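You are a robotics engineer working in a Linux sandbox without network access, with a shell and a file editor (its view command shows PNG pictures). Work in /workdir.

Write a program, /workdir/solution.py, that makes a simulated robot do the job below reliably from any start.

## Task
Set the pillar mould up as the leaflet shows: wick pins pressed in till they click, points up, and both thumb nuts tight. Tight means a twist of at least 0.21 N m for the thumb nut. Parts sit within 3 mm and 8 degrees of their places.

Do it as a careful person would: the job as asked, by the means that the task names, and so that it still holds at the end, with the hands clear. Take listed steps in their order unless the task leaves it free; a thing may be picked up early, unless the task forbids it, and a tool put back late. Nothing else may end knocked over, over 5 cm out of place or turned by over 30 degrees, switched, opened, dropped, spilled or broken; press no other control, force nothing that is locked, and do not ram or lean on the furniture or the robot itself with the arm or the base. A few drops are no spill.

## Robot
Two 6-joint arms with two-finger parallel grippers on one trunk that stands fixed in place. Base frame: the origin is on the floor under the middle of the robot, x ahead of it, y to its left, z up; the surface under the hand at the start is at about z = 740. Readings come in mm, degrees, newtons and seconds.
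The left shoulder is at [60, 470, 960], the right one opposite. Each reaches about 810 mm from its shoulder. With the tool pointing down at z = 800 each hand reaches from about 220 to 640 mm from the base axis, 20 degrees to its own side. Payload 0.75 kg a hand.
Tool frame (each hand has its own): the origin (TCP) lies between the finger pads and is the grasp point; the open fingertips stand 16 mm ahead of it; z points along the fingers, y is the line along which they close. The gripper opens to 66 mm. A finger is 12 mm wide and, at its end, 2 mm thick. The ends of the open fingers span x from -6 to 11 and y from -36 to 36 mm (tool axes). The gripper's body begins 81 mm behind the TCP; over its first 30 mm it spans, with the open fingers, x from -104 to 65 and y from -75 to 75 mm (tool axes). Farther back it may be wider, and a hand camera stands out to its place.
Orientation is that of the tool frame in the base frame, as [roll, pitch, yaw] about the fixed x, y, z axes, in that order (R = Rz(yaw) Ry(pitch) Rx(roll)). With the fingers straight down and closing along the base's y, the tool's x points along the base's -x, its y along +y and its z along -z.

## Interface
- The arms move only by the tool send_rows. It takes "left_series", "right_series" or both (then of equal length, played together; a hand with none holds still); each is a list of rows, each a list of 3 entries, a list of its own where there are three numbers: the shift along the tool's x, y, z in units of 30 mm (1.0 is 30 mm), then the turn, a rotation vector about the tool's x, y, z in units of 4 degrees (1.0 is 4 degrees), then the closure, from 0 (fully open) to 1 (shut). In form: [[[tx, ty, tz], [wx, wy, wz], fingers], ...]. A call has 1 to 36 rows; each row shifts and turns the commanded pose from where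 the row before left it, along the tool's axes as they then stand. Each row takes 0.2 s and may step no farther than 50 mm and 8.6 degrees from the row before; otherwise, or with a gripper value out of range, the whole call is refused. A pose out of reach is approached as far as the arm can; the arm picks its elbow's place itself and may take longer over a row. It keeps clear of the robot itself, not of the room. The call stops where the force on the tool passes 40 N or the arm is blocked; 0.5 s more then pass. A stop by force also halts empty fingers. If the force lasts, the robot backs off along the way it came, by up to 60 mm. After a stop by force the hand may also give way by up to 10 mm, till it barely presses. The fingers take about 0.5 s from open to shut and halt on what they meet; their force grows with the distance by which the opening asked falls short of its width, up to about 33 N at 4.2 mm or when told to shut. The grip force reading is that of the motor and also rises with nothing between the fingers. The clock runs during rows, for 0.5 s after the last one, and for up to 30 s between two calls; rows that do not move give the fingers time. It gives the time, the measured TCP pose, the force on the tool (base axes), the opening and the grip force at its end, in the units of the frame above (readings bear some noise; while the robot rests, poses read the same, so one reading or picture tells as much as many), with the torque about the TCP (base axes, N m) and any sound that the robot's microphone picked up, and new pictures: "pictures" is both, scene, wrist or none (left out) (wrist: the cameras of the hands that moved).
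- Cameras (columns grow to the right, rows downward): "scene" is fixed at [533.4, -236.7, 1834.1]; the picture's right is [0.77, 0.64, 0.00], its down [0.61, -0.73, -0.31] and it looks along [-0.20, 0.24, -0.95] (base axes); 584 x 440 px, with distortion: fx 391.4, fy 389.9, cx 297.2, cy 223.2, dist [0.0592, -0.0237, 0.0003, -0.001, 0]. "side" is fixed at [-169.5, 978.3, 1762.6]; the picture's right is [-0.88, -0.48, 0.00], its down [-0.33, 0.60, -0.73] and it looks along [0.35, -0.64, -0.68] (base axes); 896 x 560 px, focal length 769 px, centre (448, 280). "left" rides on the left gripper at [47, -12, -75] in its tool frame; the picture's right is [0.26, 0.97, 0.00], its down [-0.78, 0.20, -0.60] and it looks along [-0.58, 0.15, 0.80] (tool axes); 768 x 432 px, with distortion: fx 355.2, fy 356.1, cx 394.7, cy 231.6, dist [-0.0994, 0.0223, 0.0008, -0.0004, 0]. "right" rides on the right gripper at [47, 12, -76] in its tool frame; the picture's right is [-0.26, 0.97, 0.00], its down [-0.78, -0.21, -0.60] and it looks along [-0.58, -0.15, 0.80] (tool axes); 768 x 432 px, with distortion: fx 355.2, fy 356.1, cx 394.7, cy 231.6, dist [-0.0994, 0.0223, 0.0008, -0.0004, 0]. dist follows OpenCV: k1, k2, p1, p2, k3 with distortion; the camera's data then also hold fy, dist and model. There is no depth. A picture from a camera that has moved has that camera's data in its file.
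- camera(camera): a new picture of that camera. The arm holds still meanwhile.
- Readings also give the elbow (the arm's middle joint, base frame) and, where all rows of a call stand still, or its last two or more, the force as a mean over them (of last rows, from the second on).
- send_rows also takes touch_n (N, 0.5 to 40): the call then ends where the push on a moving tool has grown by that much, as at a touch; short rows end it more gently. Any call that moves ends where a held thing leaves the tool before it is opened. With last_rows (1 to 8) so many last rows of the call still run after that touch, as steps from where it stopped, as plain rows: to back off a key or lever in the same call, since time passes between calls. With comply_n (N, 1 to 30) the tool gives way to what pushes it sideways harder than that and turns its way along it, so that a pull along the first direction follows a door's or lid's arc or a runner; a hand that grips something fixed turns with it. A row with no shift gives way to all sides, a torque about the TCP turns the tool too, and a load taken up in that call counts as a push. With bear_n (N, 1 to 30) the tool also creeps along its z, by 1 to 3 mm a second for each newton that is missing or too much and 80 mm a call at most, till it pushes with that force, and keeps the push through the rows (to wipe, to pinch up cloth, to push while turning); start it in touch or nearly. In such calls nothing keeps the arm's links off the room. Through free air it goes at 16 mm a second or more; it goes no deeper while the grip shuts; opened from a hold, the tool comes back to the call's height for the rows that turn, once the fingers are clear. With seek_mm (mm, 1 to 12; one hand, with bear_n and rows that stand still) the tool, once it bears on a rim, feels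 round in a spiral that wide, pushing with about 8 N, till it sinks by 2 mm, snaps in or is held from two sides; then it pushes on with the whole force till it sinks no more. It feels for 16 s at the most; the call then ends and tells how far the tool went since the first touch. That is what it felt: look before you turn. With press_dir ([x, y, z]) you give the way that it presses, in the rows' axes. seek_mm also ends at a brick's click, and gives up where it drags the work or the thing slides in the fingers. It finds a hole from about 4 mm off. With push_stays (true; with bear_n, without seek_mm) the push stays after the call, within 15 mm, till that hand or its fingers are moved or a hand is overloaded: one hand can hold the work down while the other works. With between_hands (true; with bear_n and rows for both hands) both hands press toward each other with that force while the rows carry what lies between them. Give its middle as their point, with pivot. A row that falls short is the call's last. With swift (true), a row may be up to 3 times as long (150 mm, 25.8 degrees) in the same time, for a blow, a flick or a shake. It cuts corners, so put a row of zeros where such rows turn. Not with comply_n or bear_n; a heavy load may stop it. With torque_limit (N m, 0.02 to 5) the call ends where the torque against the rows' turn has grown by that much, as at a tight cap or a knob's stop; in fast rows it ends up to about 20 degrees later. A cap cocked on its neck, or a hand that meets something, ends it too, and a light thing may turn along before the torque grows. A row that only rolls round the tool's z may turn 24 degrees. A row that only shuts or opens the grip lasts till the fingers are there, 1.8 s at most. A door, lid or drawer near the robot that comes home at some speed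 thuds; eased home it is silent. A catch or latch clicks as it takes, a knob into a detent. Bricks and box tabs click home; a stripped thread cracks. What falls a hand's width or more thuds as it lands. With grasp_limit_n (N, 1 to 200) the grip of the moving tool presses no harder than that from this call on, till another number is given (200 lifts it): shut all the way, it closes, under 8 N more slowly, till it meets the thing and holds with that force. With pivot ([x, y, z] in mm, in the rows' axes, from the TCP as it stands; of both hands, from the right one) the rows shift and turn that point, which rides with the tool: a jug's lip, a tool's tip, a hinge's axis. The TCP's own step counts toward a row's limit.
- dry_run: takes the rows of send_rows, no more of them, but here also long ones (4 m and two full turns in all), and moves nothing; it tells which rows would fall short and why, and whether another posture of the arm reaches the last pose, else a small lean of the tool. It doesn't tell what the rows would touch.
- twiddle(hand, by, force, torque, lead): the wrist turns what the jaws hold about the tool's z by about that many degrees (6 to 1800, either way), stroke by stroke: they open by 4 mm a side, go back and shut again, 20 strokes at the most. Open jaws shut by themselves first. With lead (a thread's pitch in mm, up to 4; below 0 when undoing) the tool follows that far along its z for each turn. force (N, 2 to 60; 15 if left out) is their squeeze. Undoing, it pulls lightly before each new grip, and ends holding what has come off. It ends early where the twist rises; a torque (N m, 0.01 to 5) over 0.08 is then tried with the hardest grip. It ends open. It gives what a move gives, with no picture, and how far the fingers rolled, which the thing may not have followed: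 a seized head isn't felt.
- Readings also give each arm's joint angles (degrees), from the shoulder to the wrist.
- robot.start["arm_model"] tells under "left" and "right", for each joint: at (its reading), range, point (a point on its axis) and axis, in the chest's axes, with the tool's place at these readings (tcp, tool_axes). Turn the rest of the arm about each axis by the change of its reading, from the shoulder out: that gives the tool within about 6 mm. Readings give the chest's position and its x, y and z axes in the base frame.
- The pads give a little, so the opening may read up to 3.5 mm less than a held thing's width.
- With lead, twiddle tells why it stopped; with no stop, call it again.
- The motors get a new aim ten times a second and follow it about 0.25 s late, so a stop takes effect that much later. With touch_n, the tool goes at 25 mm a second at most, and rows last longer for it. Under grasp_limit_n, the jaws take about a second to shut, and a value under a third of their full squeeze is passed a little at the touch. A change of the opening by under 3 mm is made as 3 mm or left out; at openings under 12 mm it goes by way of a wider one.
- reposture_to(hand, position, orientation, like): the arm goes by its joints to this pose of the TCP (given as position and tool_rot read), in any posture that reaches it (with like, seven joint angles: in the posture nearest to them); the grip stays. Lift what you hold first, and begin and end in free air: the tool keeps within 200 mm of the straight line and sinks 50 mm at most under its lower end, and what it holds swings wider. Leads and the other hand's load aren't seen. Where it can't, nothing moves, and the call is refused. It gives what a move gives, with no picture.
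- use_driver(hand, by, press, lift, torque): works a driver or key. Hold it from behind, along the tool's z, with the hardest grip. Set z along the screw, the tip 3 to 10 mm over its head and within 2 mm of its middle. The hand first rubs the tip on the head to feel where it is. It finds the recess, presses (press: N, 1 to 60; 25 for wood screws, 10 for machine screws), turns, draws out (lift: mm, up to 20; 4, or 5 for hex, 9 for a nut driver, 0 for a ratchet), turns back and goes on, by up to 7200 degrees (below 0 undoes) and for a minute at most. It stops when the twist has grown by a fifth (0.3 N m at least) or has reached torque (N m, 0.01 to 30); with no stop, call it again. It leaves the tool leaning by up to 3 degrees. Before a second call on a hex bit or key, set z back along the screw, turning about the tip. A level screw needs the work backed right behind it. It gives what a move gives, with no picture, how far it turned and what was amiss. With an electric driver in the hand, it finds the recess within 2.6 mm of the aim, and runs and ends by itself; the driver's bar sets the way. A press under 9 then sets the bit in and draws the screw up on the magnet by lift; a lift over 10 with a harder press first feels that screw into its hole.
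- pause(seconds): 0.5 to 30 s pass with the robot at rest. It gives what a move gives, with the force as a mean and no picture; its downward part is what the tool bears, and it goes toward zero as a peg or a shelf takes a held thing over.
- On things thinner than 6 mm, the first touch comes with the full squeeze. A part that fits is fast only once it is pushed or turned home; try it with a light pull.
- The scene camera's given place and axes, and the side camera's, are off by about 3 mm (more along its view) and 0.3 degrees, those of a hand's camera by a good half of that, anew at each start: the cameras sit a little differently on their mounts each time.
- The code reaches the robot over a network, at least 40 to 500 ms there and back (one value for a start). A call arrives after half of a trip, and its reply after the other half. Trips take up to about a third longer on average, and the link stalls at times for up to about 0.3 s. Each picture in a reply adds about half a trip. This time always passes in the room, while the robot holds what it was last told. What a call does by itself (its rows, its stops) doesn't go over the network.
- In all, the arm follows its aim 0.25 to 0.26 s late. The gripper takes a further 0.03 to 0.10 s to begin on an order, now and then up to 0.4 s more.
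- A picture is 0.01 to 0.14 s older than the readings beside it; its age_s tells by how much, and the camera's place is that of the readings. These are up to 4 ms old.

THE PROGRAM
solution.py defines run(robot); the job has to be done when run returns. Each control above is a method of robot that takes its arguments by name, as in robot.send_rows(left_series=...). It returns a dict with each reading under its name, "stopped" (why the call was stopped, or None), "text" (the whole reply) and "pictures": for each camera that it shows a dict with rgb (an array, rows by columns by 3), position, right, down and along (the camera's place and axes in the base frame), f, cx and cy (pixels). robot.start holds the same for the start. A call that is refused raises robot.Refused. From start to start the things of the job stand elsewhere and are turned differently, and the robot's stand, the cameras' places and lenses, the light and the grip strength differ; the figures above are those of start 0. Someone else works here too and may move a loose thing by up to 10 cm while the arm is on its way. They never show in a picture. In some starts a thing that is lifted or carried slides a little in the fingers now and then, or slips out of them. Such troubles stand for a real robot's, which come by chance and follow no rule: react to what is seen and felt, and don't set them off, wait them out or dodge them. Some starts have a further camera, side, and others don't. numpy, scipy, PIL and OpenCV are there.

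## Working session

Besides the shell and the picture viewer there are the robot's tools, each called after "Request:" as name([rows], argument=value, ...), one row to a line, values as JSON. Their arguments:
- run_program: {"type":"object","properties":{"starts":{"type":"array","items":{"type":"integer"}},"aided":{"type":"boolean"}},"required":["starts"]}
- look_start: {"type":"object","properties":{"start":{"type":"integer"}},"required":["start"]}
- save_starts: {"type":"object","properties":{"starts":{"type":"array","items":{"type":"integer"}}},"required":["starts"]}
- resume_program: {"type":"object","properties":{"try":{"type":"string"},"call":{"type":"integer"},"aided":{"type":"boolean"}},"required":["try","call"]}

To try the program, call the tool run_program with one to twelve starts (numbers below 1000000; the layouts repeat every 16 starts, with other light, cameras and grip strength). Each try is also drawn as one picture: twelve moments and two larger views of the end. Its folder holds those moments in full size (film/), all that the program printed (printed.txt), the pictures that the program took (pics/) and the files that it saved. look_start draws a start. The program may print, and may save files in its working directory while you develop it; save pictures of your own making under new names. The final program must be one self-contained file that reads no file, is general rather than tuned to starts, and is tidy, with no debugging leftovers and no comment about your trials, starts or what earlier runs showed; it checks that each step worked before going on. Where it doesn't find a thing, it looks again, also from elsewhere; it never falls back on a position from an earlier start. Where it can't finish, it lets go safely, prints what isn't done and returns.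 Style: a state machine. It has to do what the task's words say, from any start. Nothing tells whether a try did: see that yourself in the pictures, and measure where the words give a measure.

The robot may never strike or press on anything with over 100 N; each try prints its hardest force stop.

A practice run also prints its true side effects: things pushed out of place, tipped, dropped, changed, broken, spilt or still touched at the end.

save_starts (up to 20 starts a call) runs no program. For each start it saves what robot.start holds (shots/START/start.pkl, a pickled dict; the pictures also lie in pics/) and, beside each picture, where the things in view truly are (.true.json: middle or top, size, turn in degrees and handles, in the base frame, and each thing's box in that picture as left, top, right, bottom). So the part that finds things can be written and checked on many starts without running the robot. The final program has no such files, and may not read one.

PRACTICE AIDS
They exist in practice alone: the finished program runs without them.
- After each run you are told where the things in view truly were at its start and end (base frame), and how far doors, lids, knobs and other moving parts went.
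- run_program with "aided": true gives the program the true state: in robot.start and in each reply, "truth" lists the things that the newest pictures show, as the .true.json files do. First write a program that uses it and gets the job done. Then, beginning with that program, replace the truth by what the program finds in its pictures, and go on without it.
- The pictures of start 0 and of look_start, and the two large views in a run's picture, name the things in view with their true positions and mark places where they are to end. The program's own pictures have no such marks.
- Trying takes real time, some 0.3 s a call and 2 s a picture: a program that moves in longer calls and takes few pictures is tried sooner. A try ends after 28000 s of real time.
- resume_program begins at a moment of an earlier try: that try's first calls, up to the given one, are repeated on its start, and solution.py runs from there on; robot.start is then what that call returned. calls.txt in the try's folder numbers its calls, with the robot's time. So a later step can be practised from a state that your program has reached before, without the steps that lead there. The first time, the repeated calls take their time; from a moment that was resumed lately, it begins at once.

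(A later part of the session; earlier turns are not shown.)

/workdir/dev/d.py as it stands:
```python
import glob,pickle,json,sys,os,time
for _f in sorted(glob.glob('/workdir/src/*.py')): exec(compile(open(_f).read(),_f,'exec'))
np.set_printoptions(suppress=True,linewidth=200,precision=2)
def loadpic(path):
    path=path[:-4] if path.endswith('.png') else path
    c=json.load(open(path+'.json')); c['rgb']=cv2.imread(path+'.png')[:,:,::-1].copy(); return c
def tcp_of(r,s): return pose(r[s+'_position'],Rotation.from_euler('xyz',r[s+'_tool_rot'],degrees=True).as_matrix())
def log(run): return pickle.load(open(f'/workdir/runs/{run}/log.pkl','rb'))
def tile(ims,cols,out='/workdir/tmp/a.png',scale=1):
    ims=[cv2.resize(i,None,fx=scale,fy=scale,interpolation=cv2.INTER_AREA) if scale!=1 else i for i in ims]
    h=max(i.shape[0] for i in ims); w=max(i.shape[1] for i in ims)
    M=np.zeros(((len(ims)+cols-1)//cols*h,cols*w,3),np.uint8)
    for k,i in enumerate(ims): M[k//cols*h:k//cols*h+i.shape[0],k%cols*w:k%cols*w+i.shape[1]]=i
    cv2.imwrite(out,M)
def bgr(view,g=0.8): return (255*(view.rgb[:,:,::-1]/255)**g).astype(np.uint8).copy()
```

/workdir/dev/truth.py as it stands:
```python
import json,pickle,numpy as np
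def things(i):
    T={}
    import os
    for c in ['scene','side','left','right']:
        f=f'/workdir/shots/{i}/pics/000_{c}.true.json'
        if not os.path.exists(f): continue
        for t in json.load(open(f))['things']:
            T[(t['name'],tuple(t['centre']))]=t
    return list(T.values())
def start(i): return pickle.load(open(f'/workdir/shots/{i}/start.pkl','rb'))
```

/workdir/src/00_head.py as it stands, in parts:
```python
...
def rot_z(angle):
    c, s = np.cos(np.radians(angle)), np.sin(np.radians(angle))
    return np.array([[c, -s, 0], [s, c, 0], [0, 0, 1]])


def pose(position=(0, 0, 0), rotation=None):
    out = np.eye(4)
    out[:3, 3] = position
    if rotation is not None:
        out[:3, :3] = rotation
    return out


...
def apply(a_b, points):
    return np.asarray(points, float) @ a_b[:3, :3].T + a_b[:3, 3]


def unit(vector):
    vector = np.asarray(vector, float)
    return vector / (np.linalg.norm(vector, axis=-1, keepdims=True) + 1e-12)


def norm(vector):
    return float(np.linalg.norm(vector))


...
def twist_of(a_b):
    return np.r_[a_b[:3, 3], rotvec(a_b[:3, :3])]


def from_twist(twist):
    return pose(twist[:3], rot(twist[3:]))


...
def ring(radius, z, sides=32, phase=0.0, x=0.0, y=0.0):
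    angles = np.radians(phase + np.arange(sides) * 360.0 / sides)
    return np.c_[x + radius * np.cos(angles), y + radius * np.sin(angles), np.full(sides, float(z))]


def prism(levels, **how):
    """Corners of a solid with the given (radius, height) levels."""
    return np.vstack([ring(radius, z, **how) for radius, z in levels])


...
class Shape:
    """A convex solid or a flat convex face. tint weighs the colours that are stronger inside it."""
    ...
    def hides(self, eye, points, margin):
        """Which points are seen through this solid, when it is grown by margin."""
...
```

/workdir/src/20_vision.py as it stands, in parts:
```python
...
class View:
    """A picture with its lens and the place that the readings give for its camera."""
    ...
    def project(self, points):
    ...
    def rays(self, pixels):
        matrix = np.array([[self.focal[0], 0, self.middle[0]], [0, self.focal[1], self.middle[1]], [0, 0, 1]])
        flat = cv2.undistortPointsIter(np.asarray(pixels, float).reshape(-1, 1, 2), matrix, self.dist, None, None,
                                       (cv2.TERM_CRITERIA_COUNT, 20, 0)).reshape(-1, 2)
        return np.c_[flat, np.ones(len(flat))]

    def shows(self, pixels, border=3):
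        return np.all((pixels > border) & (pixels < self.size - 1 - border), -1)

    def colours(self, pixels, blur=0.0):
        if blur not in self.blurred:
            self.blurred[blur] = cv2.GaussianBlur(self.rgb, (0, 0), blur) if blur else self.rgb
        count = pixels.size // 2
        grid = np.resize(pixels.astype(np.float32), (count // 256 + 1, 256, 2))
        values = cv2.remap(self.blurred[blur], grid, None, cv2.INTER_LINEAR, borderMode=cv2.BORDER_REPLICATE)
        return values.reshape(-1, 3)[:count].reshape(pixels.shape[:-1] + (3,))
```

View /workdir/tmp/a.png

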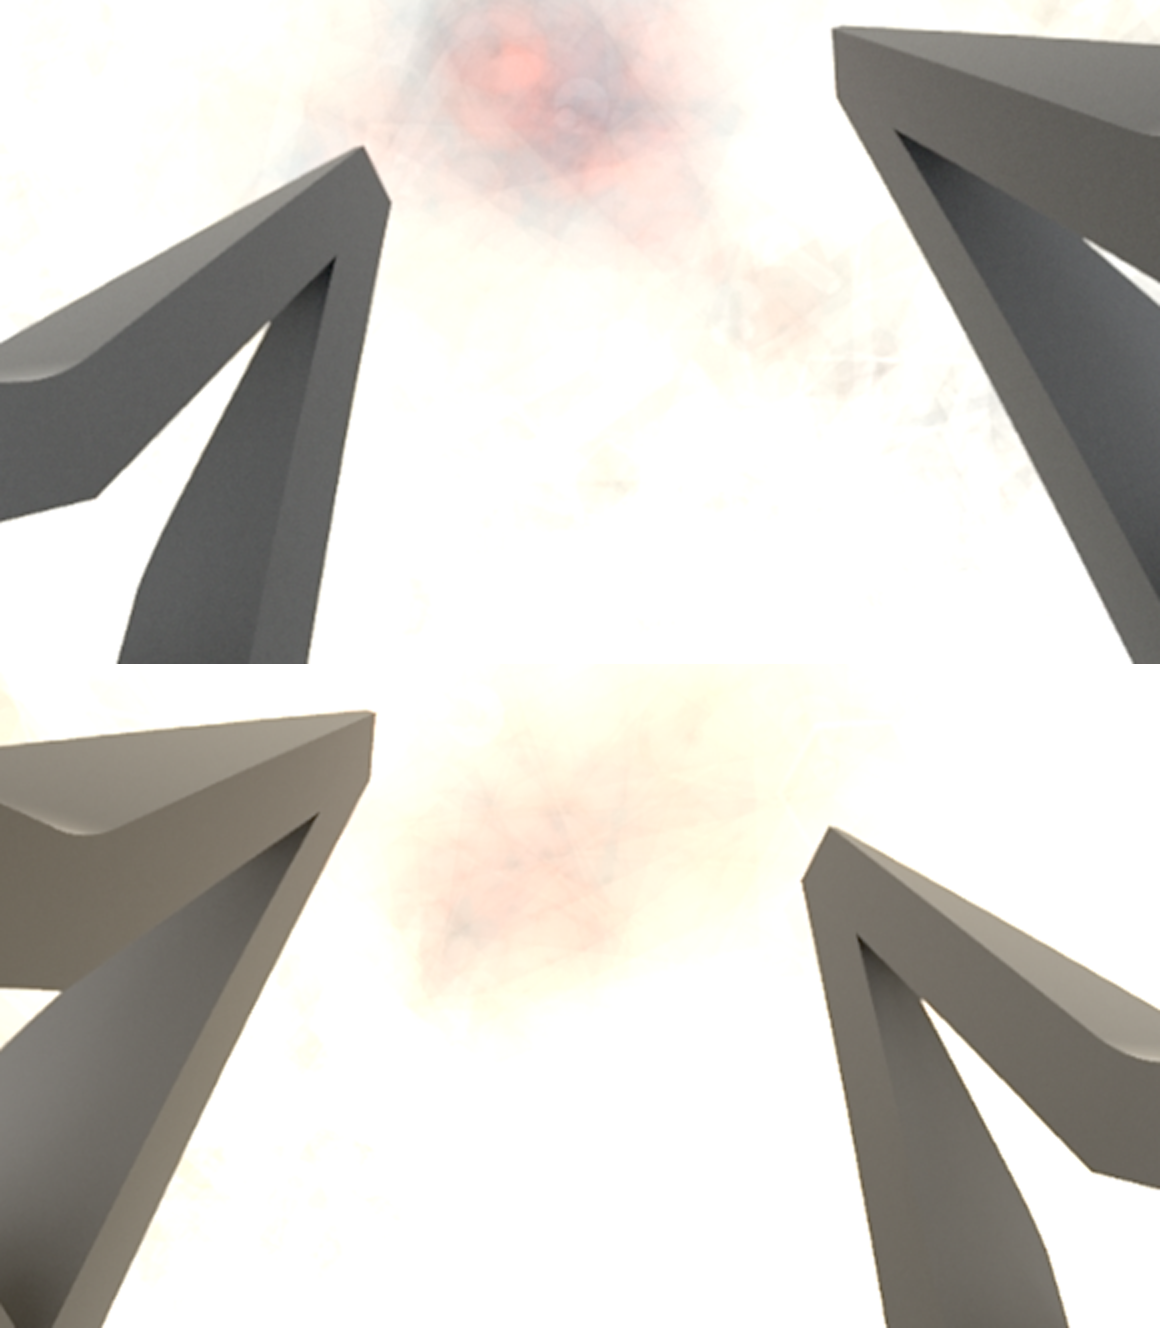

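```bash
cd /workdir; cat >> src/20_vision.py <<'EOF'


class Outline:
    """The visible outline of some shapes: points in the thing's frame, their pixels and outward normals.

    covers lists (cam_frame, shape) for every solid that may stand in front.
    """

    def __init__(self, view, cam_thing, shapes, covers, spacing=4.0, margin=1.2):
        eye = inv(cam_thing)[:3, 3]
        parts = []
        for number, shape in enumerate(shapes):
            edges, share = shape.outline(eye, spacing / view.focal[0])
            first, second = shape.corners[edges[:, 0]], shape.corners[edges[:, 1]]
            near, far = np.linalg.norm(first - eye, axis=1), np.linalg.norm(second - eye, axis=1)
            share = share * near / (share * near + (1 - share) * far)
            tint = np.zeros(3) if shape.tint is None else shape.tint
            parts.append(np.c_[first + (second - first) * share[:, None], unit(second - first),
                               np.tile(np.r_[shape.centre, tint, number], (len(share), 1)), edges, share])
        table = np.vstack(parts)
        seen = apply(cam_thing, table[:, :3])
        keep = (seen[:, 2] > 15) & view.shows(view.project(seen))
        for cam_cover, cover in covers:
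            own = np.isin(table[:, 12], [k for k, shape in enumerate(shapes) if shape is cover])
            ask = np.flatnonzero(keep & ~own)
            cover_cam = inv(cam_cover)
            keep[ask] = ~cover.hides(cover_cam[:3, 3], apply(cover_cam, seen[ask]), margin)
        self.table = table = table[keep]
        self.points, self.tints, self.owner = table[:, :3], table[:, 9:12].astype(np.float32), table[:, 12].astype(int)
        self.pixels = view.project(apply(cam_thing, self.points))
        along = unit(view.project(apply(cam_thing, self.points + 0.05 * table[:, 3:6])) - self.pixels)
        inward = view.project(apply(cam_thing, self.points + 0.01 * (table[:, 6:9] - self.points))) - self.pixels
        normals = np.c_[along[:, 1], -along[:, 0]]
        self.normals = normals * -np.sign((normals * inward).sum(1, keepdims=True))

    def contrast(self, change):
        """How well colour changes (inside minus outside, one row for each point) suit the shapes."""
        plain = ~self.tints.any(1)[:, None]
        return np.where(plain, np.sqrt((change * change).sum(-1) / 3), np.einsum("nkc,nc->nk", change, self.tints))

    def edges(self, view, reach):
        """Offset along each normal to the best edge, and that edge's strength (0 where there is none)."""
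        step, gap = (0.5, 4) if reach <= 6 else (1.0, 3)
        offsets = np.arange(-reach - gap * step / 2, reach + gap * step / 2 + 0.01, step)
        along = self.normals[:, ::-1] * (1, -1)
        grid = self.pixels[:, None] + offsets[None, :, None] * self.normals[:, None]
        profile = sum(view.colours(grid + k * along[:, None], 0.6) for k in (-1.2, 0, 1.2)) / 3
        strength = self.contrast(profile[:, :-gap] - profile[:, gap:])
        offsets = (offsets[:-gap] + offsets[gap:])[1:-1] / 2
        before, here, after = strength[:, :-2], strength[:, 1:-1], strength[:, 2:]
        peaks = np.where((here > before) & (here >= after) & (here > 0), here, 0)
        best = (np.sqrt(peaks) * np.exp(-0.5 * (offsets / reach) ** 2)).argmax(1)
        rows = np.arange(len(best))
        before, here, after = before[rows, best], here[rows, best], after[rows, best]
        shift = np.clip(0.5 * (after - before) / np.maximum(2 * here - before - after, 1e-6), -0.5, 0.5)
        return offsets[best] + step * shift, peaks[rows, best]


class Fit:
    """A fitted pose, with the share and number of outline points that lie on an edge of the picture."""

    def __init__(self, cam_thing, hits=(), owner=(), spread=None):
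        self.pose = cam_thing
        self.hits, self.owner = np.asarray(hits, bool), np.asarray(owner, int)
        self.count = int(self.hits.sum())
        self.share = self.count / max(len(self.hits), 1)
        self.spread = np.eye(6) * 1e4 if spread is None else spread

    def good(self, share=0.6, count=25):
        return self.share >= share and self.count >= count

    def only(self, numbers):
        mine = np.isin(self.owner, numbers)
        return Fit(self.pose, self.hits[mine], self.owner[mine], self.spread)


def sweep(view, cam_thing, shapes, covers, radius, turns=(0,), lifts=(0,), pixels=3.0):
    """Best pose on a grid of shifts in the thing's own x-y plane, turns about its z and lifts along it."""
    best = (-np.inf, cam_thing)
    for turn, lift in itertools.product(turns, lifts):
        start = cam_thing @ pose((0, 0, lift), rot_z(turn))
        outline = Outline(view, start, shapes, covers, 4.0)
        if len(outline.points) > 160:
            outline = Outline(view, start, shapes, covers, len(outline.points) / 35)
        if len(outline.points) < 8:
            continue
        seen = apply(start, outline.points)
        step = pixels * np.median(seen[:, 2]) / view.focal[0]
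        line = np.arange(-np.ceil(radius / step), np.ceil(radius / step) + 1) * step
        shifts = box(line, line, [0])
        shifts = shifts[np.linalg.norm(shifts, axis=1) <= radius + step / 2]
        grid = view.project((seen[:, None] + (shifts @ start[:3, :3].T)[None]).astype(np.float32))
        across = 0.9 * pixels * outline.normals[:, None]
        blur = round(0.45 * pixels, 1)
        strength = outline.contrast(view.colours(grid - across, blur) - view.colours(grid + across, blur))
        score = (strength / (np.abs(strength) + 20) * view.shows(grid, 0)).sum(0) / (len(seen) + 8)
        score *= 1 - 0.15 * (np.linalg.norm(shifts, axis=1) / radius) ** 2
        if score.max() > best[0]:
            best = (score.max(), start @ pose(shifts[score.argmax()]))
    return best[1]


def fit_outline(view, start, shapes, covers, prior, slack, reaches=(12, 7, 4, 2.5), faint=5.0):
    """Fits the shapes' outline to the picture's edges, from start.

    slack tells how far the pose may differ from prior, along and about the thing's own axes.
    """
    cam_thing, stiffness = start, np.diag(1.0 / np.asarray(slack, float) ** 2)
    for reach in reaches:
        outline = Outline(view, cam_thing, shapes, covers, 3.0 if reach < 5 else 5.0)
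        if len(outline.points) < 6:
            return Fit(cam_thing)
        offsets, strength = outline.edges(view, reach)
        goal = (outline.pixels * outline.normals).sum(1) + offsets
        trust = np.clip(strength / (3 * faint), 0, 1) ** 2 * (strength > faint)
        for scale in (reach / 2, reach / 3, reach / 4, reach / 5):
            seen = apply(cam_thing, outline.points)
            here = (view.project(seen) * outline.normals).sum(1)
            slopes = np.stack([(view.project(seen + 0.01 * axis) * outline.normals).sum(1) - here
                               for axis in cam_thing[:3, :3].T], 1) / 0.01
            slopes = np.c_[slopes, np.radians(np.cross(outline.points, slopes))]
            miss = goal - here
            weight = trust / (1 + (miss / (1.5 * scale)) ** 2) ** 2 / (2 * scale) ** 2
            normal = slopes.T @ (slopes * weight[:, None]) + stiffness
            change = np.linalg.solve(normal, slopes.T @ (weight * miss) + stiffness @ twist_of(inv(cam_thing) @ prior))
            cam_thing = cam_thing @ from_twist(change)
    hits = (np.abs(miss - slopes @ change) < 1.2) & (strength > faint)
    return Fit(cam_thing, hits, outline.owner, np.linalg.inv(normal))
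EOF
cat >> dev/d.py <<'EOF'
from scipy.optimize import least_squares
def draw(im,view,T,shapes,covers=(),col=(0,255,0),sc=1,org=(0,0),spacing=4):
    o=Outline(view,T,shapes,covers,spacing)
    for p in (o.pixels+0.5-org)*sc-0.5: cv2.circle(im,(int(round(p[0])),int(round(p[1]))),1 if sc>1.5 else 0,col,-1)
    return im
def bundle(views,poses,make,g,coverf,names=None,rounds=(6,4,2.5,2.5),dof=slice(0,6),gs=None,margin=1.2):
    """make(g,i)->list of (corners,tint); refine g and the poses."""
    g=np.array(g,float); g0=g.copy(); gs=np.full(len(g),10.) if gs is None else np.array(gs,float); poses=list(poses); nd=len(range(6)[dof])
    for reach in rounds:
        obs=[]
        for i,(v,T) in enumerate(zip(views,poses)):
            sh=[Shape(c,t) for c,t in make(g,i)]; o=Outline(v,T,sh,coverf(i,T,sh),3.0,margin)
            off,st=o.edges(v,reach); obs.append((o,(o.pixels*o.normals).sum(1)+off,st>6))
        def res(i,g,T):
            o,goal,ok=obs[i]; X=np.zeros((len(goal),3))
            for k,(c,_) in enumerate(make(g,i)):
                m=o.owner==k; t=o.table[m]; X[m]=c[t[:,13].astype(int)]*(1-t[:,15:16])+c[t[:,14].astype(int)]*t[:,15:16]
            return (goal-(views[i].project(apply(T,X))*o.normals).sum(1))
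        for it in range(4):
            n=len(g)+nd*len(views); H=np.zeros((n,n)); b=np.zeros(n); allr=[]
            for i,T in enumerate(poses):
                r=res(i,g,T); J=np.array([(r-res(i,g+1e-3*e,T))/1e-3 for e in np.eye(len(g))]+[(r-res(i,g,T@from_twist(1e-3*e)))/1e-3 for e in np.eye(6)[dof]]).T
                w=obs[i][2]/(1+(r/(reach/3))**2)**2; ix=np.r_[np.arange(len(g)),len(g)+nd*i+np.arange(nd)]
                H[np.ix_(ix,ix)]+=J.T@(J*w[:,None]); b[ix]+=J.T@(w*r); allr.append(np.c_[r,obs[i][0].owner,obs[i][2]])
            H+=np.diag(np.r_[1/gs**2,np.full(n-len(g),1e-3)]); b[:len(g)]+=(g0-g)/gs**2
            x=np.linalg.solve(H,b); g=g+x[:len(g)]
            for i in range(len(poses)):
                t=np.zeros(6); t[dof]=x[len(g)+nd*i:len(g)+nd*i+nd]; poses[i]=poses[i]@from_twist(t)
    A=np.vstack(allr); sd=np.sqrt(np.diag(np.linalg.inv(H)))
    if names: print(' '.join(f'{n}={v:.2f}({s:.2f})' for n,v,s in zip(names.split(),g,sd)))
    print('per shape: '+' '.join('%d:med%.2f mad%.2f hit%.2f'%(k,np.median(A[(A[:,1]==k)&(A[:,2]>0),0]),np.median(np.abs(A[(A[:,1]==k)&(A[:,2]>0),0])),((np.abs(A[:,0])<1.2)&(A[:,2]>0))[A[:,1]==k].mean()) for k in np.unique(A[:,1])))
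    return g,poses
EOF
cd dev; cat > fing2.py <<'EOF'
from d import *
from truth import start
views=[];W=[];poses=[];sides=[];M={'left':[],'right':[]}
for i in range(32):
    st=start(i)
    for s in ('left','right'):
        v=View(st['pictures'][s]); M[s].append(twist_of(inv(tcp_of(st,s))@v.place))
        views.append(v);W.append(st[s+'_gripper_width']);poses.append(inv(v.place)@tcp_of(st,s));sides.append(s)
for s in M: print(s,np.mean(M[s],0),np.std(M[s],0))
N=len(views)
for run,s in (('008_start7','right'),('008_start0','left'),('008_start16','left')):
    for e in log(run)[-6:]:
        v=View(e['r']['pictures'][s]);views.append(v);W.append(e['r'][s+'_gripper_width']);poses.append(inv(v.place)@tcp_of(e['r'],s));sides.append(s)
D=(-.33,-.33,-.33)
def make(g,i):
    ax,az,bx,bz,cx,cy,ty,dx,dy=g
    c=np.array([[ax,0,az],[bx,0,bz],[cx,cy,-35],[ax,ty,az],[bx,ty,bz],[dx,cy,-35],[dx,dy,-35],[cx,dy,-35]])
    return [((c+[0,W[i]/2,0])*[1,k,1],D) for k in (-1,1)]
back=Shape(box((-60,35),(-90,90),(-60,-33)))
g=[6,16,-2,13,-13,0,2,19,22]
cov=lambda i,T,sh:[(T,back)]
P0=list(poses)
for i,v in enumerate(views):
    sh=[Shape(*a) for a in make(g,i)]; T=sweep(v,poses[i],sh,cov(i,poses[i],sh),7)
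    poses[i]=fit_outline(v,T,sh,cov(i,T,sh),poses[i],[3,3,3,.01,.01,.01],(20,12,7)).pose
g,poses=bundle(views,poses,make,g,cov,'ax az bx bz cx cy ty dx dy',rounds=(16,12,8,6,4,2.5),dof=slice(0,3),gs=[.001,.001,10,10,10,10,10,10,10])
E=np.array([twist_of(inv(a)@b)[:3] for a,b in zip(P0,poses)])
for k in (0,1): print(np.median(E[k:N:2],0),E[k:N:2].std(0))
print(np.array([inv(T)[:3,3] for T in poses[N:]]).T)
tile([draw(bgr(views[i]),views[i],poses[i],[Shape(*a) for a in make(g,i)],cov(i,poses[i],0),spacing=2) for i in (0,3,N+1,N+4)],2)
EOF
time python3 fing2.py
```

```text
left [ 47.22 -12.52 -76.78 -31.15 -23.98  72.44] [0.34 0.27 0.24 0.07 0.06 0.04]
right [ 47.26  12.6  -75.74 -25.68 -33.38 100.79] [0.82 1.12 0.18 0.07 0.06 0.05]
ax=6.00(0.00) az=16.00(0.00) bx=-2.00(10.00) bz=13.00(10.00) cx=-13.00(10.00) cy=0.00(10.00) ty=2.00(10.00) dx=19.00(10.00) dy=22.00(10.00)
per shape: 
[0. 0. 0.] [0. 0. 0.]
[0. 0. 0.] [0. 0. 0.]
[[ 45.47  45.47  45.46  45.68  45.48  45.48  47.13  47.23  47.15  47.36  47.22  47.01  47.13  47.26  47.12  47.15  46.92  47.05]
 [ 12.48  12.35  12.44  12.58  12.56  12.42 -12.12 -11.95 -12.24 -12.19 -12.15 -12.35 -13.01 -12.94 -12.94 -13.03 -12.93 -12.99]
 [-75.74 -75.76 -75.75 -75.69 -75.87 -75.91 -76.53 -76.55 -76.47 -76.66 -76.69 -76.57 -76.85 -76.87 -76.76 -76.75 -76.76 -76.76]]
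real	0m4.311s
user	0m3.643s
sys	0m0.753s
```

View /workdir/tmp/a.png

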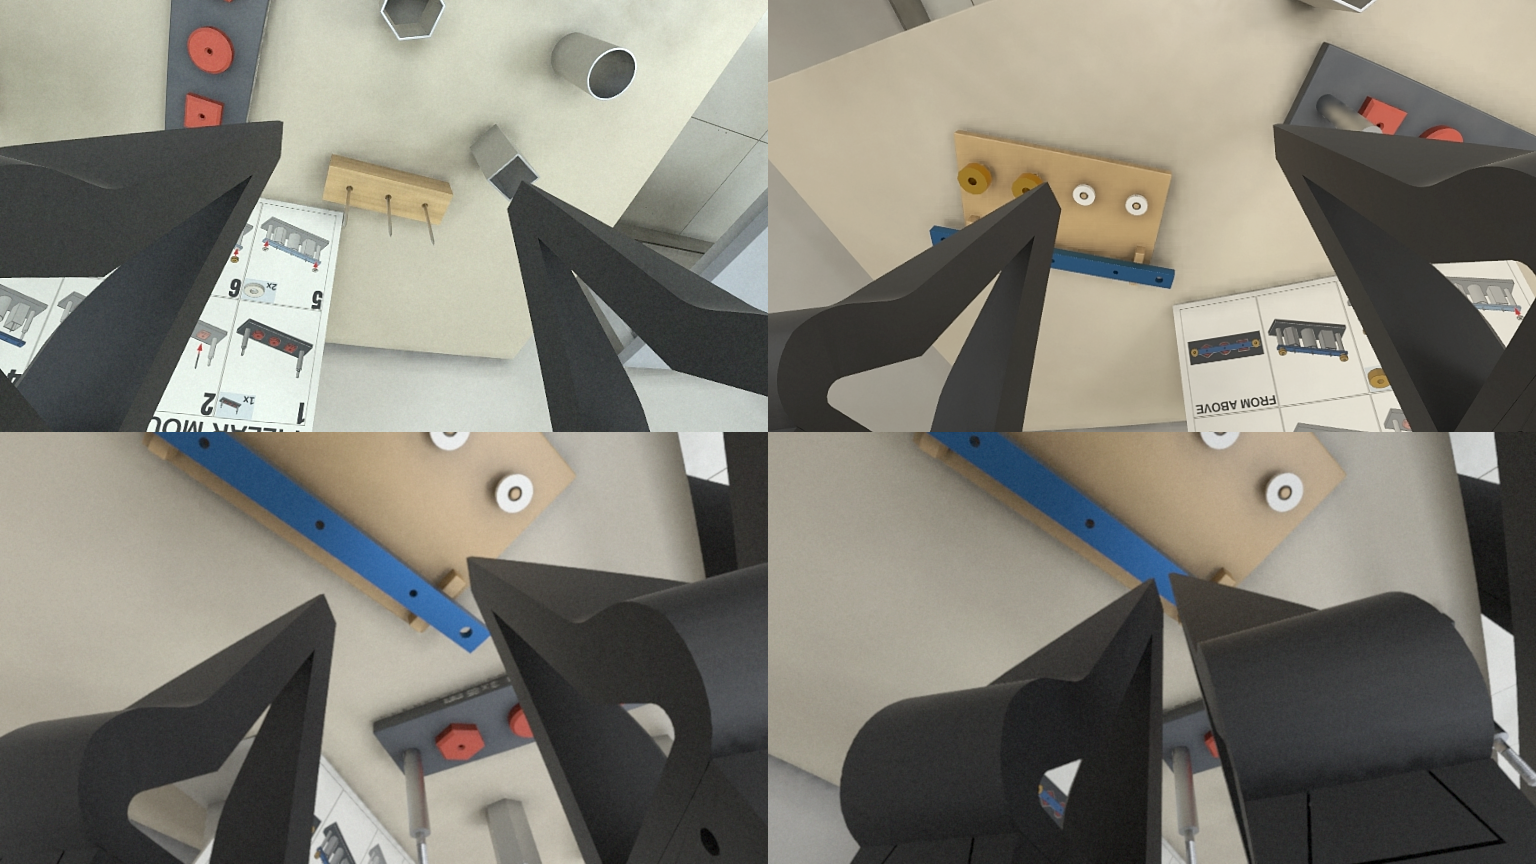

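```bash
cd /workdir/dev; sed -i 's/^cov=lambda.*/cov=lambda i,T,sh:[(T,Shape(box((-25,23),(k*(W[i]\/2),k*(W[i]\/2+40)),(-36,-34)))) for k in (-1,1)]/' fing2.py; python3 fing2.py
```

```text
left [ 47.22 -12.52 -76.78 -31.15 -23.98  72.44] [0.34 0.27 0.24 0.07 0.06 0.04]
right [ 47.26  12.6  -75.74 -25.68 -33.38 100.79] [0.82 1.12 0.18 0.07 0.06 0.05]
ax=6.00(0.00) az=16.00(0.00) bx=-3.92(0.03) bz=15.95(0.09) cx=-21.96(0.09) cy=4.95(0.04) ty=1.87(0.08) dx=15.73(0.12) dy=26.18(0.43)
per shape: 0:med-0.01 mad0.12 hit0.97 1:med0.00 mad0.12 hit0.97
[ 2.4  -0.24 -1.21] [1.19 0.76 2.14]
[1.86 0.47 0.48] [1.49 1.61 1.73]
[[  42.6    42.63   42.82   42.97   43.06  106.61   42.34   42.51   42.51   43.46   44.06  121.95   45.11   45.41   45.34   44.99   44.67  124.87]
 [  10.21   10.12   10.12   10.2    10.26   27.73  -13.78  -13.7   -13.67  -14.05  -14.17  -43.62  -13.92  -13.84  -13.91  -13.83  -13.61  -41.98]
 [ -74.49  -74.74  -74.82  -75.55  -75.45 -233.64  -71.43  -71.57  -71.45  -73.72  -75.21 -262.71  -75.99  -76.52  -76.51  -75.42  -74.87 -264.33]]
```

View /workdir/tmp/a.png

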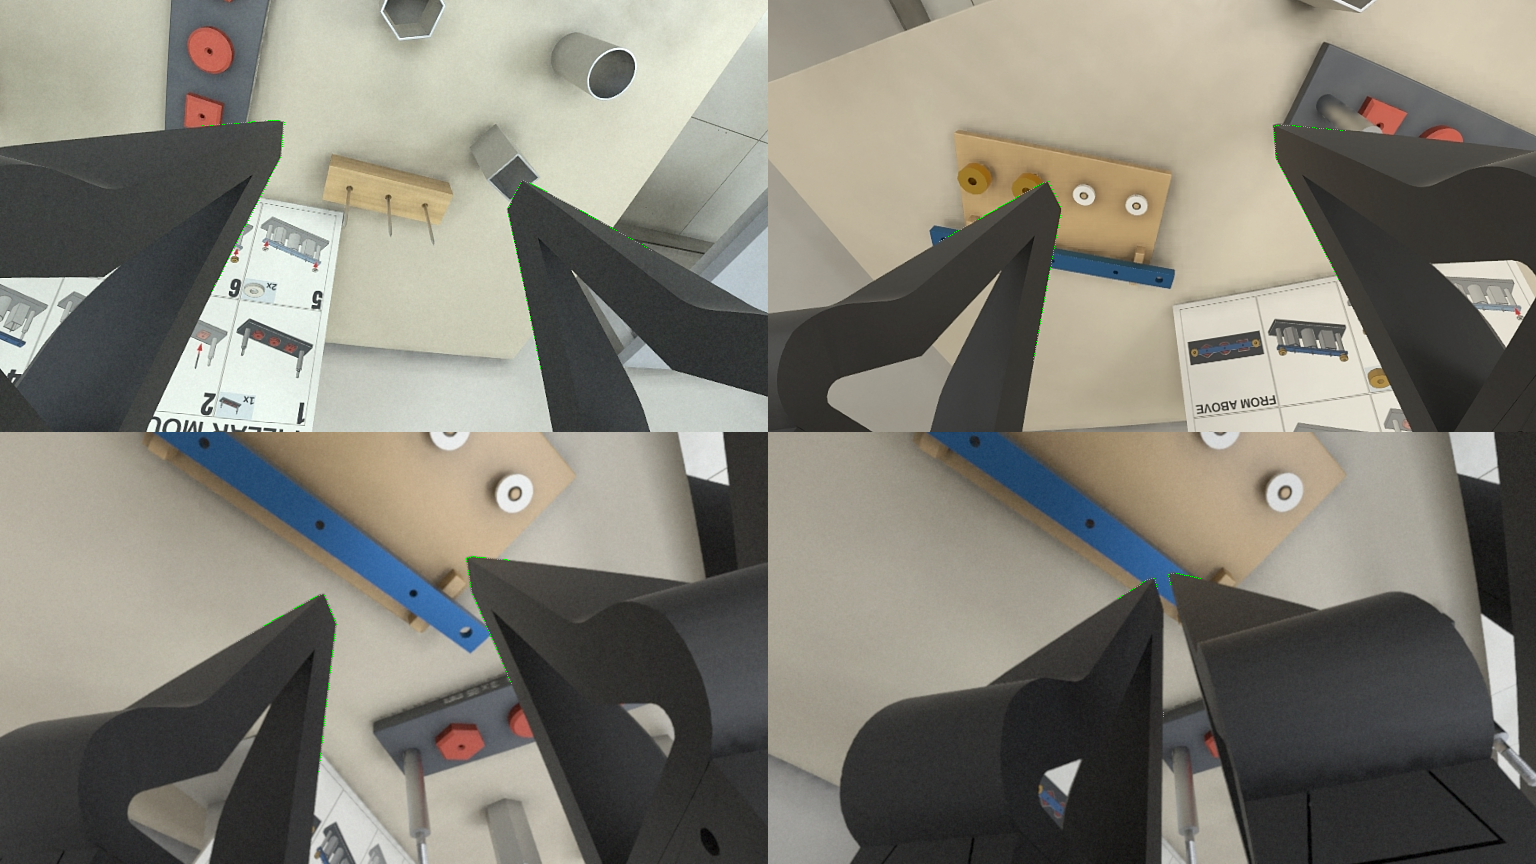

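```bash
cd /workdir/dev; cat > fing3.py <<'EOF'
from d import *
from truth import start
views=[];W=[];poses=[];grp=[]
for i in range(32):
    st=start(i)
    for s in ('left','right'):
        v=View(st['pictures'][s]);views.append(v);W.append(66);poses.append(inv(v.place)@tcp_of(st,s));grp.append(len(grp))
N=len(views)
for run,s,k in (('008_start7','right',15),('008_start0','left',0),('008_start16','left',32)):
    for e in log(run)[-6:-1]:
        v=View(e['r']['pictures'][s]);views.append(v);W.append(e['r'][s+'_gripper_width']);poses.append(inv(v.place)@tcp_of(e['r'],s));grp.append(k)
D=(-.33,-.33,-.33)
def make(g,i):
    a,b,cy,ty,dy,y0,x0=g
    c=np.array([[x0+k*a,y0+y,16] for k in (-1,1) for y in (0,ty)]+[[x0+k*b,y,-35] for k in (-1,1) for y in (cy,dy)])
    return [((c+[0,W[i]/2,0])*[1,k,1],D) for k in (-1,1)]
g=[5,18.5,3,1.9,26,0,3]
cov=lambda i,T,sh:[(T,Shape(box((-22,24),(k*(W[i]/2+3),k*(W[i]/2+40)),(-36,-34.5)))) for k in (-1,1)]
P0=list(poses)
for i,v in enumerate(views):
    sh=[Shape(*a) for a in make(g,i)]; T=sweep(v,poses[i],sh,cov(i,poses[i],sh),7)
    poses[i]=fit_outline(v,T,sh,cov(i,T,sh),poses[i],[3,3,3,.01,.01,.01],(20,12,7)).pose
for y0 in (-0.3,0,0.3):
    g[5]=y0
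    g,poses=bundle(views,poses,make,g,cov,'a b cy ty dy y0 x0',rounds=(12,8,6,4,2.5),dof=slice(0,3),gs=[10,10,10,10,10,.001,.001])
    print(np.array([inv(poses[i])[:3,3]-inv(poses[grp[i]])[:3,3] for i in range(N,len(poses))]).T)
    E=np.array([twist_of(inv(a)@b)[:3] for a,b in zip(P0,poses)])
    for k in (0,1): print(np.mean(E[k:N:2],0),E[k:N:2].std(0))
EOF
python3 fing3.py
```

```text
a=4.51(0.02) b=19.07(0.05) cy=3.31(0.03) ty=6.74(0.09) dy=12.56(0.19) y0=-0.30(0.00) x0=3.00(0.00)
per shape: 0:med-0.00 mad0.37 hit0.79 1:med0.01 mad0.36 hit0.81
[[ -0.27  -0.65  -1.65  -2.84   9.62  -0.37  -0.55  -1.39  -4.     6.88  -0.03  -0.12  -0.98  -3.85   5.89]
 [ -0.01  -0.18  -0.44  -0.36   3.55   0.16   0.29   0.49   1.3   -3.11   0.08   0.23   0.31   1.05  -2.72]
 [  1.06   1.9    4.79   7.51 -23.99   0.4    0.91   3.14   9.63 -17.28   0.51   0.74   2.59   9.66 -14.09]]
[ 0.15 -0.51 -2.02] [1.17 0.74 2.07]
[-0.32  0.62 -0.69] [1.46 1.59 1.67]
a=4.78(0.02) b=18.23(0.05) cy=3.23(0.03) ty=4.95(0.09) dy=15.84(0.18) y0=0.00(0.00) x0=3.00(0.00)
per shape: 0:med-0.01 mad0.37 hit0.78 1:med0.01 mad0.36 hit0.80
[[ -0.23  -0.45  -1.12  -0.86   8.71  -0.27  -0.28  -0.69  -2.52   6.32   0.06   0.04  -0.45  -2.39   5.92]
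 [ -0.    -0.16  -0.31   0.16   3.11   0.17   0.26   0.29   0.88  -2.64   0.06   0.18   0.17   0.61  -2.53]
 [  0.95   1.28   3.46   2.59 -21.63   0.14   0.18   1.31   6.04 -16.05   0.36   0.48   1.43   6.43 -14.06]]
[-0.15 -0.44 -0.84] [1.17 0.75 2.11]
[-0.64  0.56  0.55] [1.47 1.59 1.7 ]
a=4.92(0.02) b=17.99(0.05) cy=3.40(0.03) ty=4.32(0.09) dy=16.88(0.18) y0=0.30(0.00) x0=3.00(0.00)
per shape: 0:med-0.01 mad0.36 hit0.79 1:med0.01 mad0.35 hit0.80
[[ -0.18  -0.24  -0.44   1.17   8.15  -0.17  -0.01   0.04  -0.27   6.16   0.1    0.21   0.27   0.08   5.4 ]
 [  0.04  -0.09  -0.11   0.67   2.72   0.13   0.16   0.04   0.13  -2.31   0.02   0.12  -0.12  -0.25  -2.1 ]
 [  0.83   0.78   1.68  -2.79 -20.12  -0.14  -0.51  -0.59   0.37 -15.62   0.26   0.11  -0.3    0.34 -12.77]]
[-0.49 -0.34  0.08] [1.17 0.75 2.11]
[-0.99  0.46  1.5 ] [1.48 1.6  1.71]
```

```bash
cd /workdir; cat > src/10_models.py <<'EOF'


# ---------------------------------------------------------------- the things and the gripper

TABLE = 740.0
DARK, LIGHT = (-0.33, -0.33, -0.33), (0.33, 0.33, 0.33)
RED, BLUE, WOOD = (0.7, -0.35, -0.35), (-0.6, 0.0, 0.4), (0.8, 0.0, -1.0)


def fingers(opening):
    """The two finger ends and their mounts, in the tool frame."""
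    end = np.vstack([box((-1.8, 8.1), (0, 1.9), [15.7]), box((-19.9, 17.8), (5, 26.2), [-35.3])])
    mount = np.vstack([box((-20, 18), (5, 27), [-35]), box((-28, 32), (6, 34), [-47]), box((-30, 38), (6.5, 34), [-62])])
    return [Shape((corners + (0, opening / 2, 0)) * (1, side, 1), DARK) for corners in (end, mount) for side in (-1, 1)]
EOF
cat >> dev/d.py <<'EOF'
NOM={'left':from_twist([47.22,-12.52,-76.78,-31.15,-23.98,72.44]),'right':from_twist([47.26,12.6,-75.74,-25.68,-33.38,100.79])}
def calib(pics,s):
    out=[]
    for pic in pics:
        v=View(pic); T0=inv(NOM[s]); f=fingers(66); cov=[(T0,m) for m in f[2:]]
        T=sweep(v,T0,f[:2],cov,7); r=fit_outline(v,T,f[:2],[(T,m) for m in f[2:]],T0,[3,3,3,.01,.01,.01],(20,12,7,4,2.5)); out.append(r.pose[:3,3])
    return pose(np.median(out,0),T0[:3,:3])
EOF
cd dev; cat > t.py <<'EOF'
from d import *
Lg=log('008_start7'); s='right'
T=calib([e['r']['pictures'][s] for e in Lg[1:6]],s); print(inv(T)[:3,3])
ims=[]
for e in [Lg[k] for k in (-7,-5,-4,-2)]:
    v=View(e['r']['pictures'][s]); im=bgr(v); f=fingers(e['r'][s+'_gripper_width'])
    uv=np.stack(np.meshgrid(np.arange(0,768,2),np.arange(0,432,2)),-1).reshape(-1,2); X=apply(inv(T),v.rays(uv)*300)
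    m=np.any([x.hides(inv(T)[:3,3],X,1.2) for x in f],0)
    im[uv[m,1],uv[m,0]]=(0,200,0); ims.append(im)
tile(ims,2,scale=0.75)
EOF
python3 t.py
```

```text
[ 44.8   10.2  -75.17]
```

View /workdir/tmp/a.png

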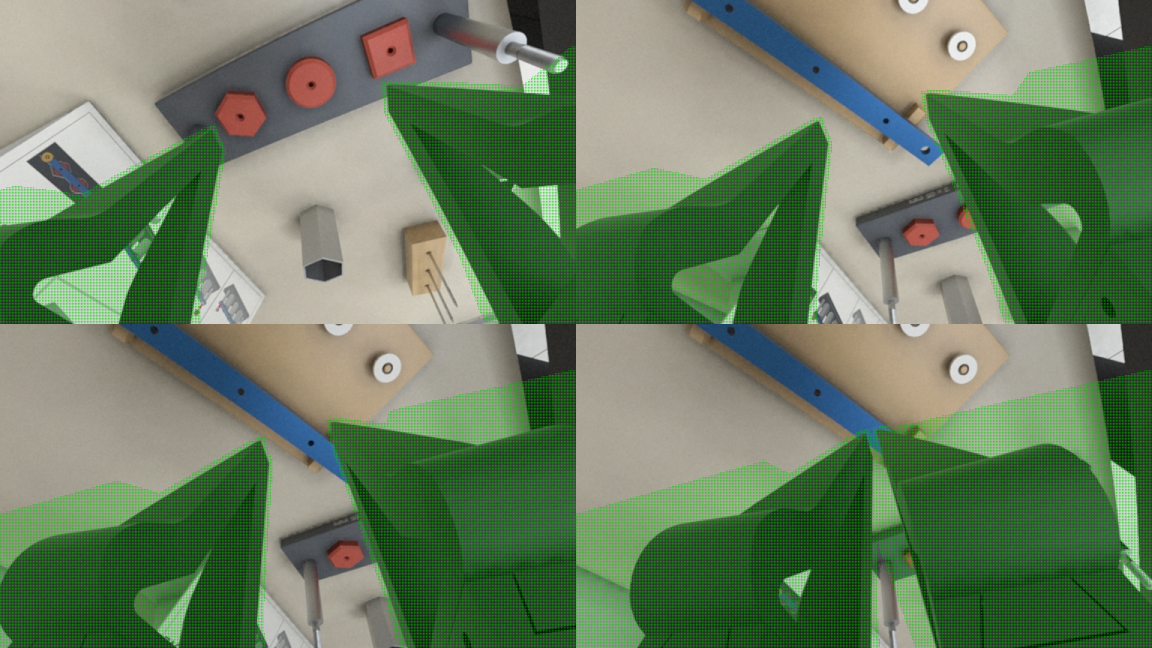

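```bash
cd /workdir; sed -i 's/box((-28, 32), (6, 34), \[-47\]), box((-30, 38), (6.5, 34), \[-62\])/box((-26, 27), (6, 33), [-47]), box((-30, 33), (6.5, 33), [-62])/' src/10_models.py; cd dev; cat > geo_base.py <<'EOF'
from d import *
names='d zp zs ch rr rs rh zh hr'
def make(g,i):
    d,zp,zs,ch,rr,rs,rh,zh,hr=g
    lv=lambda r,k:[(r*k,zp),(r*k,zs-ch),((r-3)*k,zs)]
    return [(box((-145,145),(-45,45),(0,zp)),DARK),(prism(lv(rs,2**.5),sides=4,phase=45,x=-d),RED),(prism(lv(rr,1),sides=48),RED),(prism(lv(rh,2/3**.5),sides=6,phase=30,x=d),RED)]+[(ring(hr,zh,24,x=k*d),(-.7,0,0)) for k in (-1,0,1)]
g=[72,12,24,3,22,19,21,21.5,2.2]
posts=[Shape(prism(l,sides=16,x=k*120)) for k in(-1,1) for l in ([(9,12),(9,103)],[(4,103),(4,139)])]
F=fingers(66)
views=[];poses=[];CT=[];meta=[]
sh=[Shape(*a) for a in make(g,0)]
for run,s in (('008_start7','right'),('008_start0','left'),('008_start16','left'),('004_start0','left')):
    Lg=[e for e in log(run) if e['tag'] in('rand','small','base')]
    ct=calib([e['r']['pictures'][s] for e in Lg[:5]],s)
    B=[t for t in Lg[0]['r']['truth'] if t['name']=='mould base'][0]; WB=pose([*B['centre'][:2],740],rot_z(B['yaw']))
    for e in Lg:
        v=View(e['r']['pictures'][s]); T0=ct@inv(tcp_of(e['r'],s))@WB
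        cov=lambda T:[(ct,f) for f in F]+[(T,p) for p in posts]
        t0=time.time()
        T=sweep(v,T0,sh[1:4],cov(T0),35,pixels=5)
        r=fit_outline(v,T,sh[:4],cov(T),T0,[20,20,20,5,5,5],(20,12,7,4)); r=fit_outline(v,r.pose,sh,cov(r.pose),T0,[20,20,20,5,5,5],(4,2.5))
        if r.share<.7: print(run,e['tag'],'%.2f'%r.share,r.count,time.time()-t0)
        views.append(v);poses.append(r.pose);CT.append(ct);meta.append((run,s,e['tag'],tcp_of(e['r'],s),WB,e['cp'],e['cR']))
cov=lambda i,T,sh:[(CT[i],f) for f in F]+[(T,p) for p in posts]
g,poses=bundle(views,poses,make,g,cov,names,rounds=(4,2.5,2.5),gs=[10,10,.001,10,10,10,10,10,10])
pickle.dump((poses,CT,meta),open('../tmp/base.pkl','wb'))
tile([draw(bgr(views[i]),views[i],poses[i],[Shape(*a) for a in make(g,i)]+posts,cov(i,poses[i],0),spacing=3) for i in (3,50,100,len(views)-1)],2)
EOF
time python3 geo_base.py
```

```text
d=72.83(0.02) zp=9.13(0.07) zs=24.00(0.00) ch=6.12(0.05) rr=22.13(0.01) rs=19.00(0.02) rh=21.07(0.01) zh=17.50(0.08) hr=2.22(0.02)
per shape: 0:med-0.04 mad0.10 hit0.97 1:med-0.02 mad0.25 hit0.92 2:med-0.02 mad0.24 hit0.94 3:med-0.02 mad0.27 hit0.89 4:med0.06 mad0.37 hit0.92 5:med0.02 mad0.31 hit0.91 6:med0.04 mad0.26 hit0.94
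real	0m21.508s
user	0m20.147s
sys	0m1.631s
```

View /workdir/tmp/a.png

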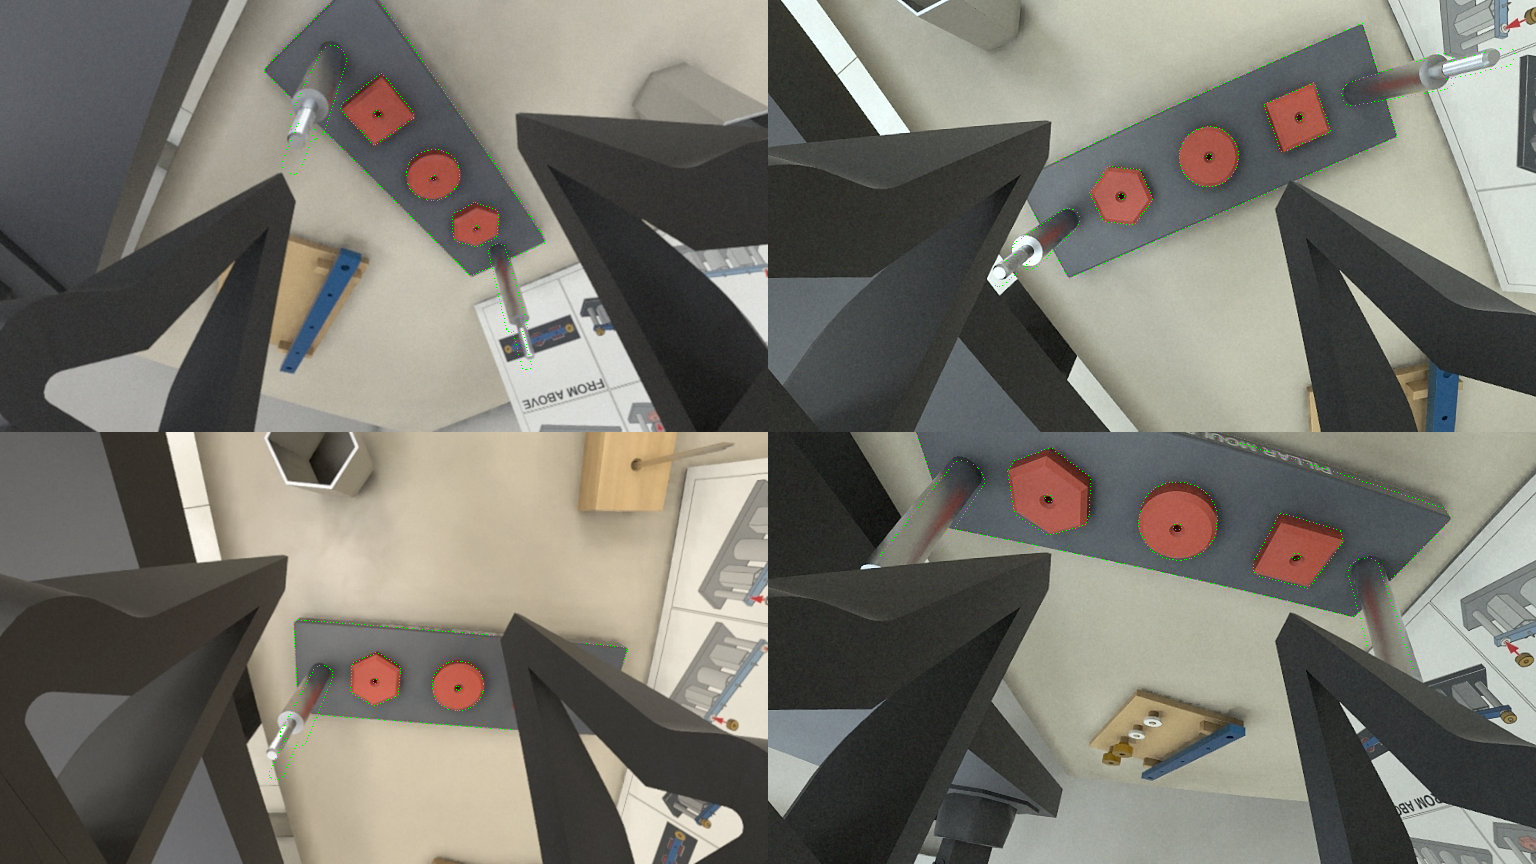

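```bash
cd /workdir/dev; cat > geo_base2.py <<'EOF'
exec(open('geo_base.py').read().split('cov=lambda i,T,sh')[0])
names='d z0 zp zb zc zs rr rs rh zh hr D zsh rp rt wy'
def make(g,i):
    d,z0,zp,zb,zc,zs,rr,rs,rh,zh,hr,D,zsh,rp,rt,wy=g
    lv=lambda r,k:[(r*k,zb),(r*k,zc),((r-3)*k,zs)]
    return [(box((-145,145),(-wy,wy),(z0,zp)),DARK),(prism(lv(rs,2**.5),sides=4,phase=45,x=-d),RED),(prism(lv(rr,1),sides=48),RED),(prism(lv(rh,2/3**.5),sides=6,phase=30,x=d),RED)]+[(ring(hr,zh,24,x=k*d),(-.7,0,0)) for k in (-1,0,1)]+[(prism(l,sides=32,x=k*D),None) for k in(-1,1) for l in ([(rp,zp+30),(rp,zsh)],[(rt,zsh+3),(rt,137.5),(rt-1.2,139)])]
g=[72.8,5,14,14,23,27,22,19,21,22.5,2.2,120,103,9,4,45]
poses=[T@pose((0,0,-5)) for T in poses]
foot=[Shape(prism([(9,14),(9,47)],sides=16,x=k*120)) for k in(-1,1)]+[Shape(prism([(4,103),(4,107)],sides=16,x=k*120)) for k in(-1,1)]
cov=lambda i,T,sh:[(CT[i],f) for f in F]+[(T,p) for p in sh[7:]+foot]
g,poses=bundle(views,poses,make,g,cov,names,rounds=(10,6,4,2.5,2.5))
pickle.dump((poses,CT,meta),open('../tmp/base.pkl','wb'))
ims=[]
for i,(x,y) in ((3,(250,0)),(len(views)-1,(400,0)),(100,(250,150)),(len(views)-4,(30,0))):
    sh=[Shape(*a) for a in make(g,i)]
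    ims.append(draw(cv2.resize(bgr(views[i])[y:y+180,x:x+300],None,fx=2.5,fy=2.5),views[i],poses[i],sh,cov(i,poses[i],sh),spacing=5,sc=2.5,org=(x,y)))
tile(ims,2)
EOF
time python3 geo_base2.py
```

```text
d=72.21(0.02) z0=12.35(0.14) zp=16.86(0.09) zb=18.16(0.09) zc=26.73(0.08) zs=30.50(0.12) rr=21.96(0.01) rs=18.90(0.01) rh=20.94(0.01) zh=26.78(0.10) hr=2.21(0.02) D=122.50(0.05) zsh=102.83(0.09) rp=8.72(0.01) rt=3.32(0.02) wy=44.83(0.01)
per shape: 0:med-0.01 mad0.10 hit0.97 1:med0.01 mad0.23 hit0.95 2:med-0.00 mad0.21 hit0.97 3:med-0.00 mad0.19 hit0.92 4:med0.10 mad0.29 hit0.93 5:med-0.02 mad0.24 hit0.92 6:med-0.02 mad0.20 hit0.97 7:med-0.12 mad0.49 hit0.68 8:med-0.10 mad0.56 hit0.64 9:med0.13 mad0.36 hit0.89 10:med0.26 mad0.57 hit0.72
real	0m57.911s
user	0m56.620s
sys	0m1.534s
```

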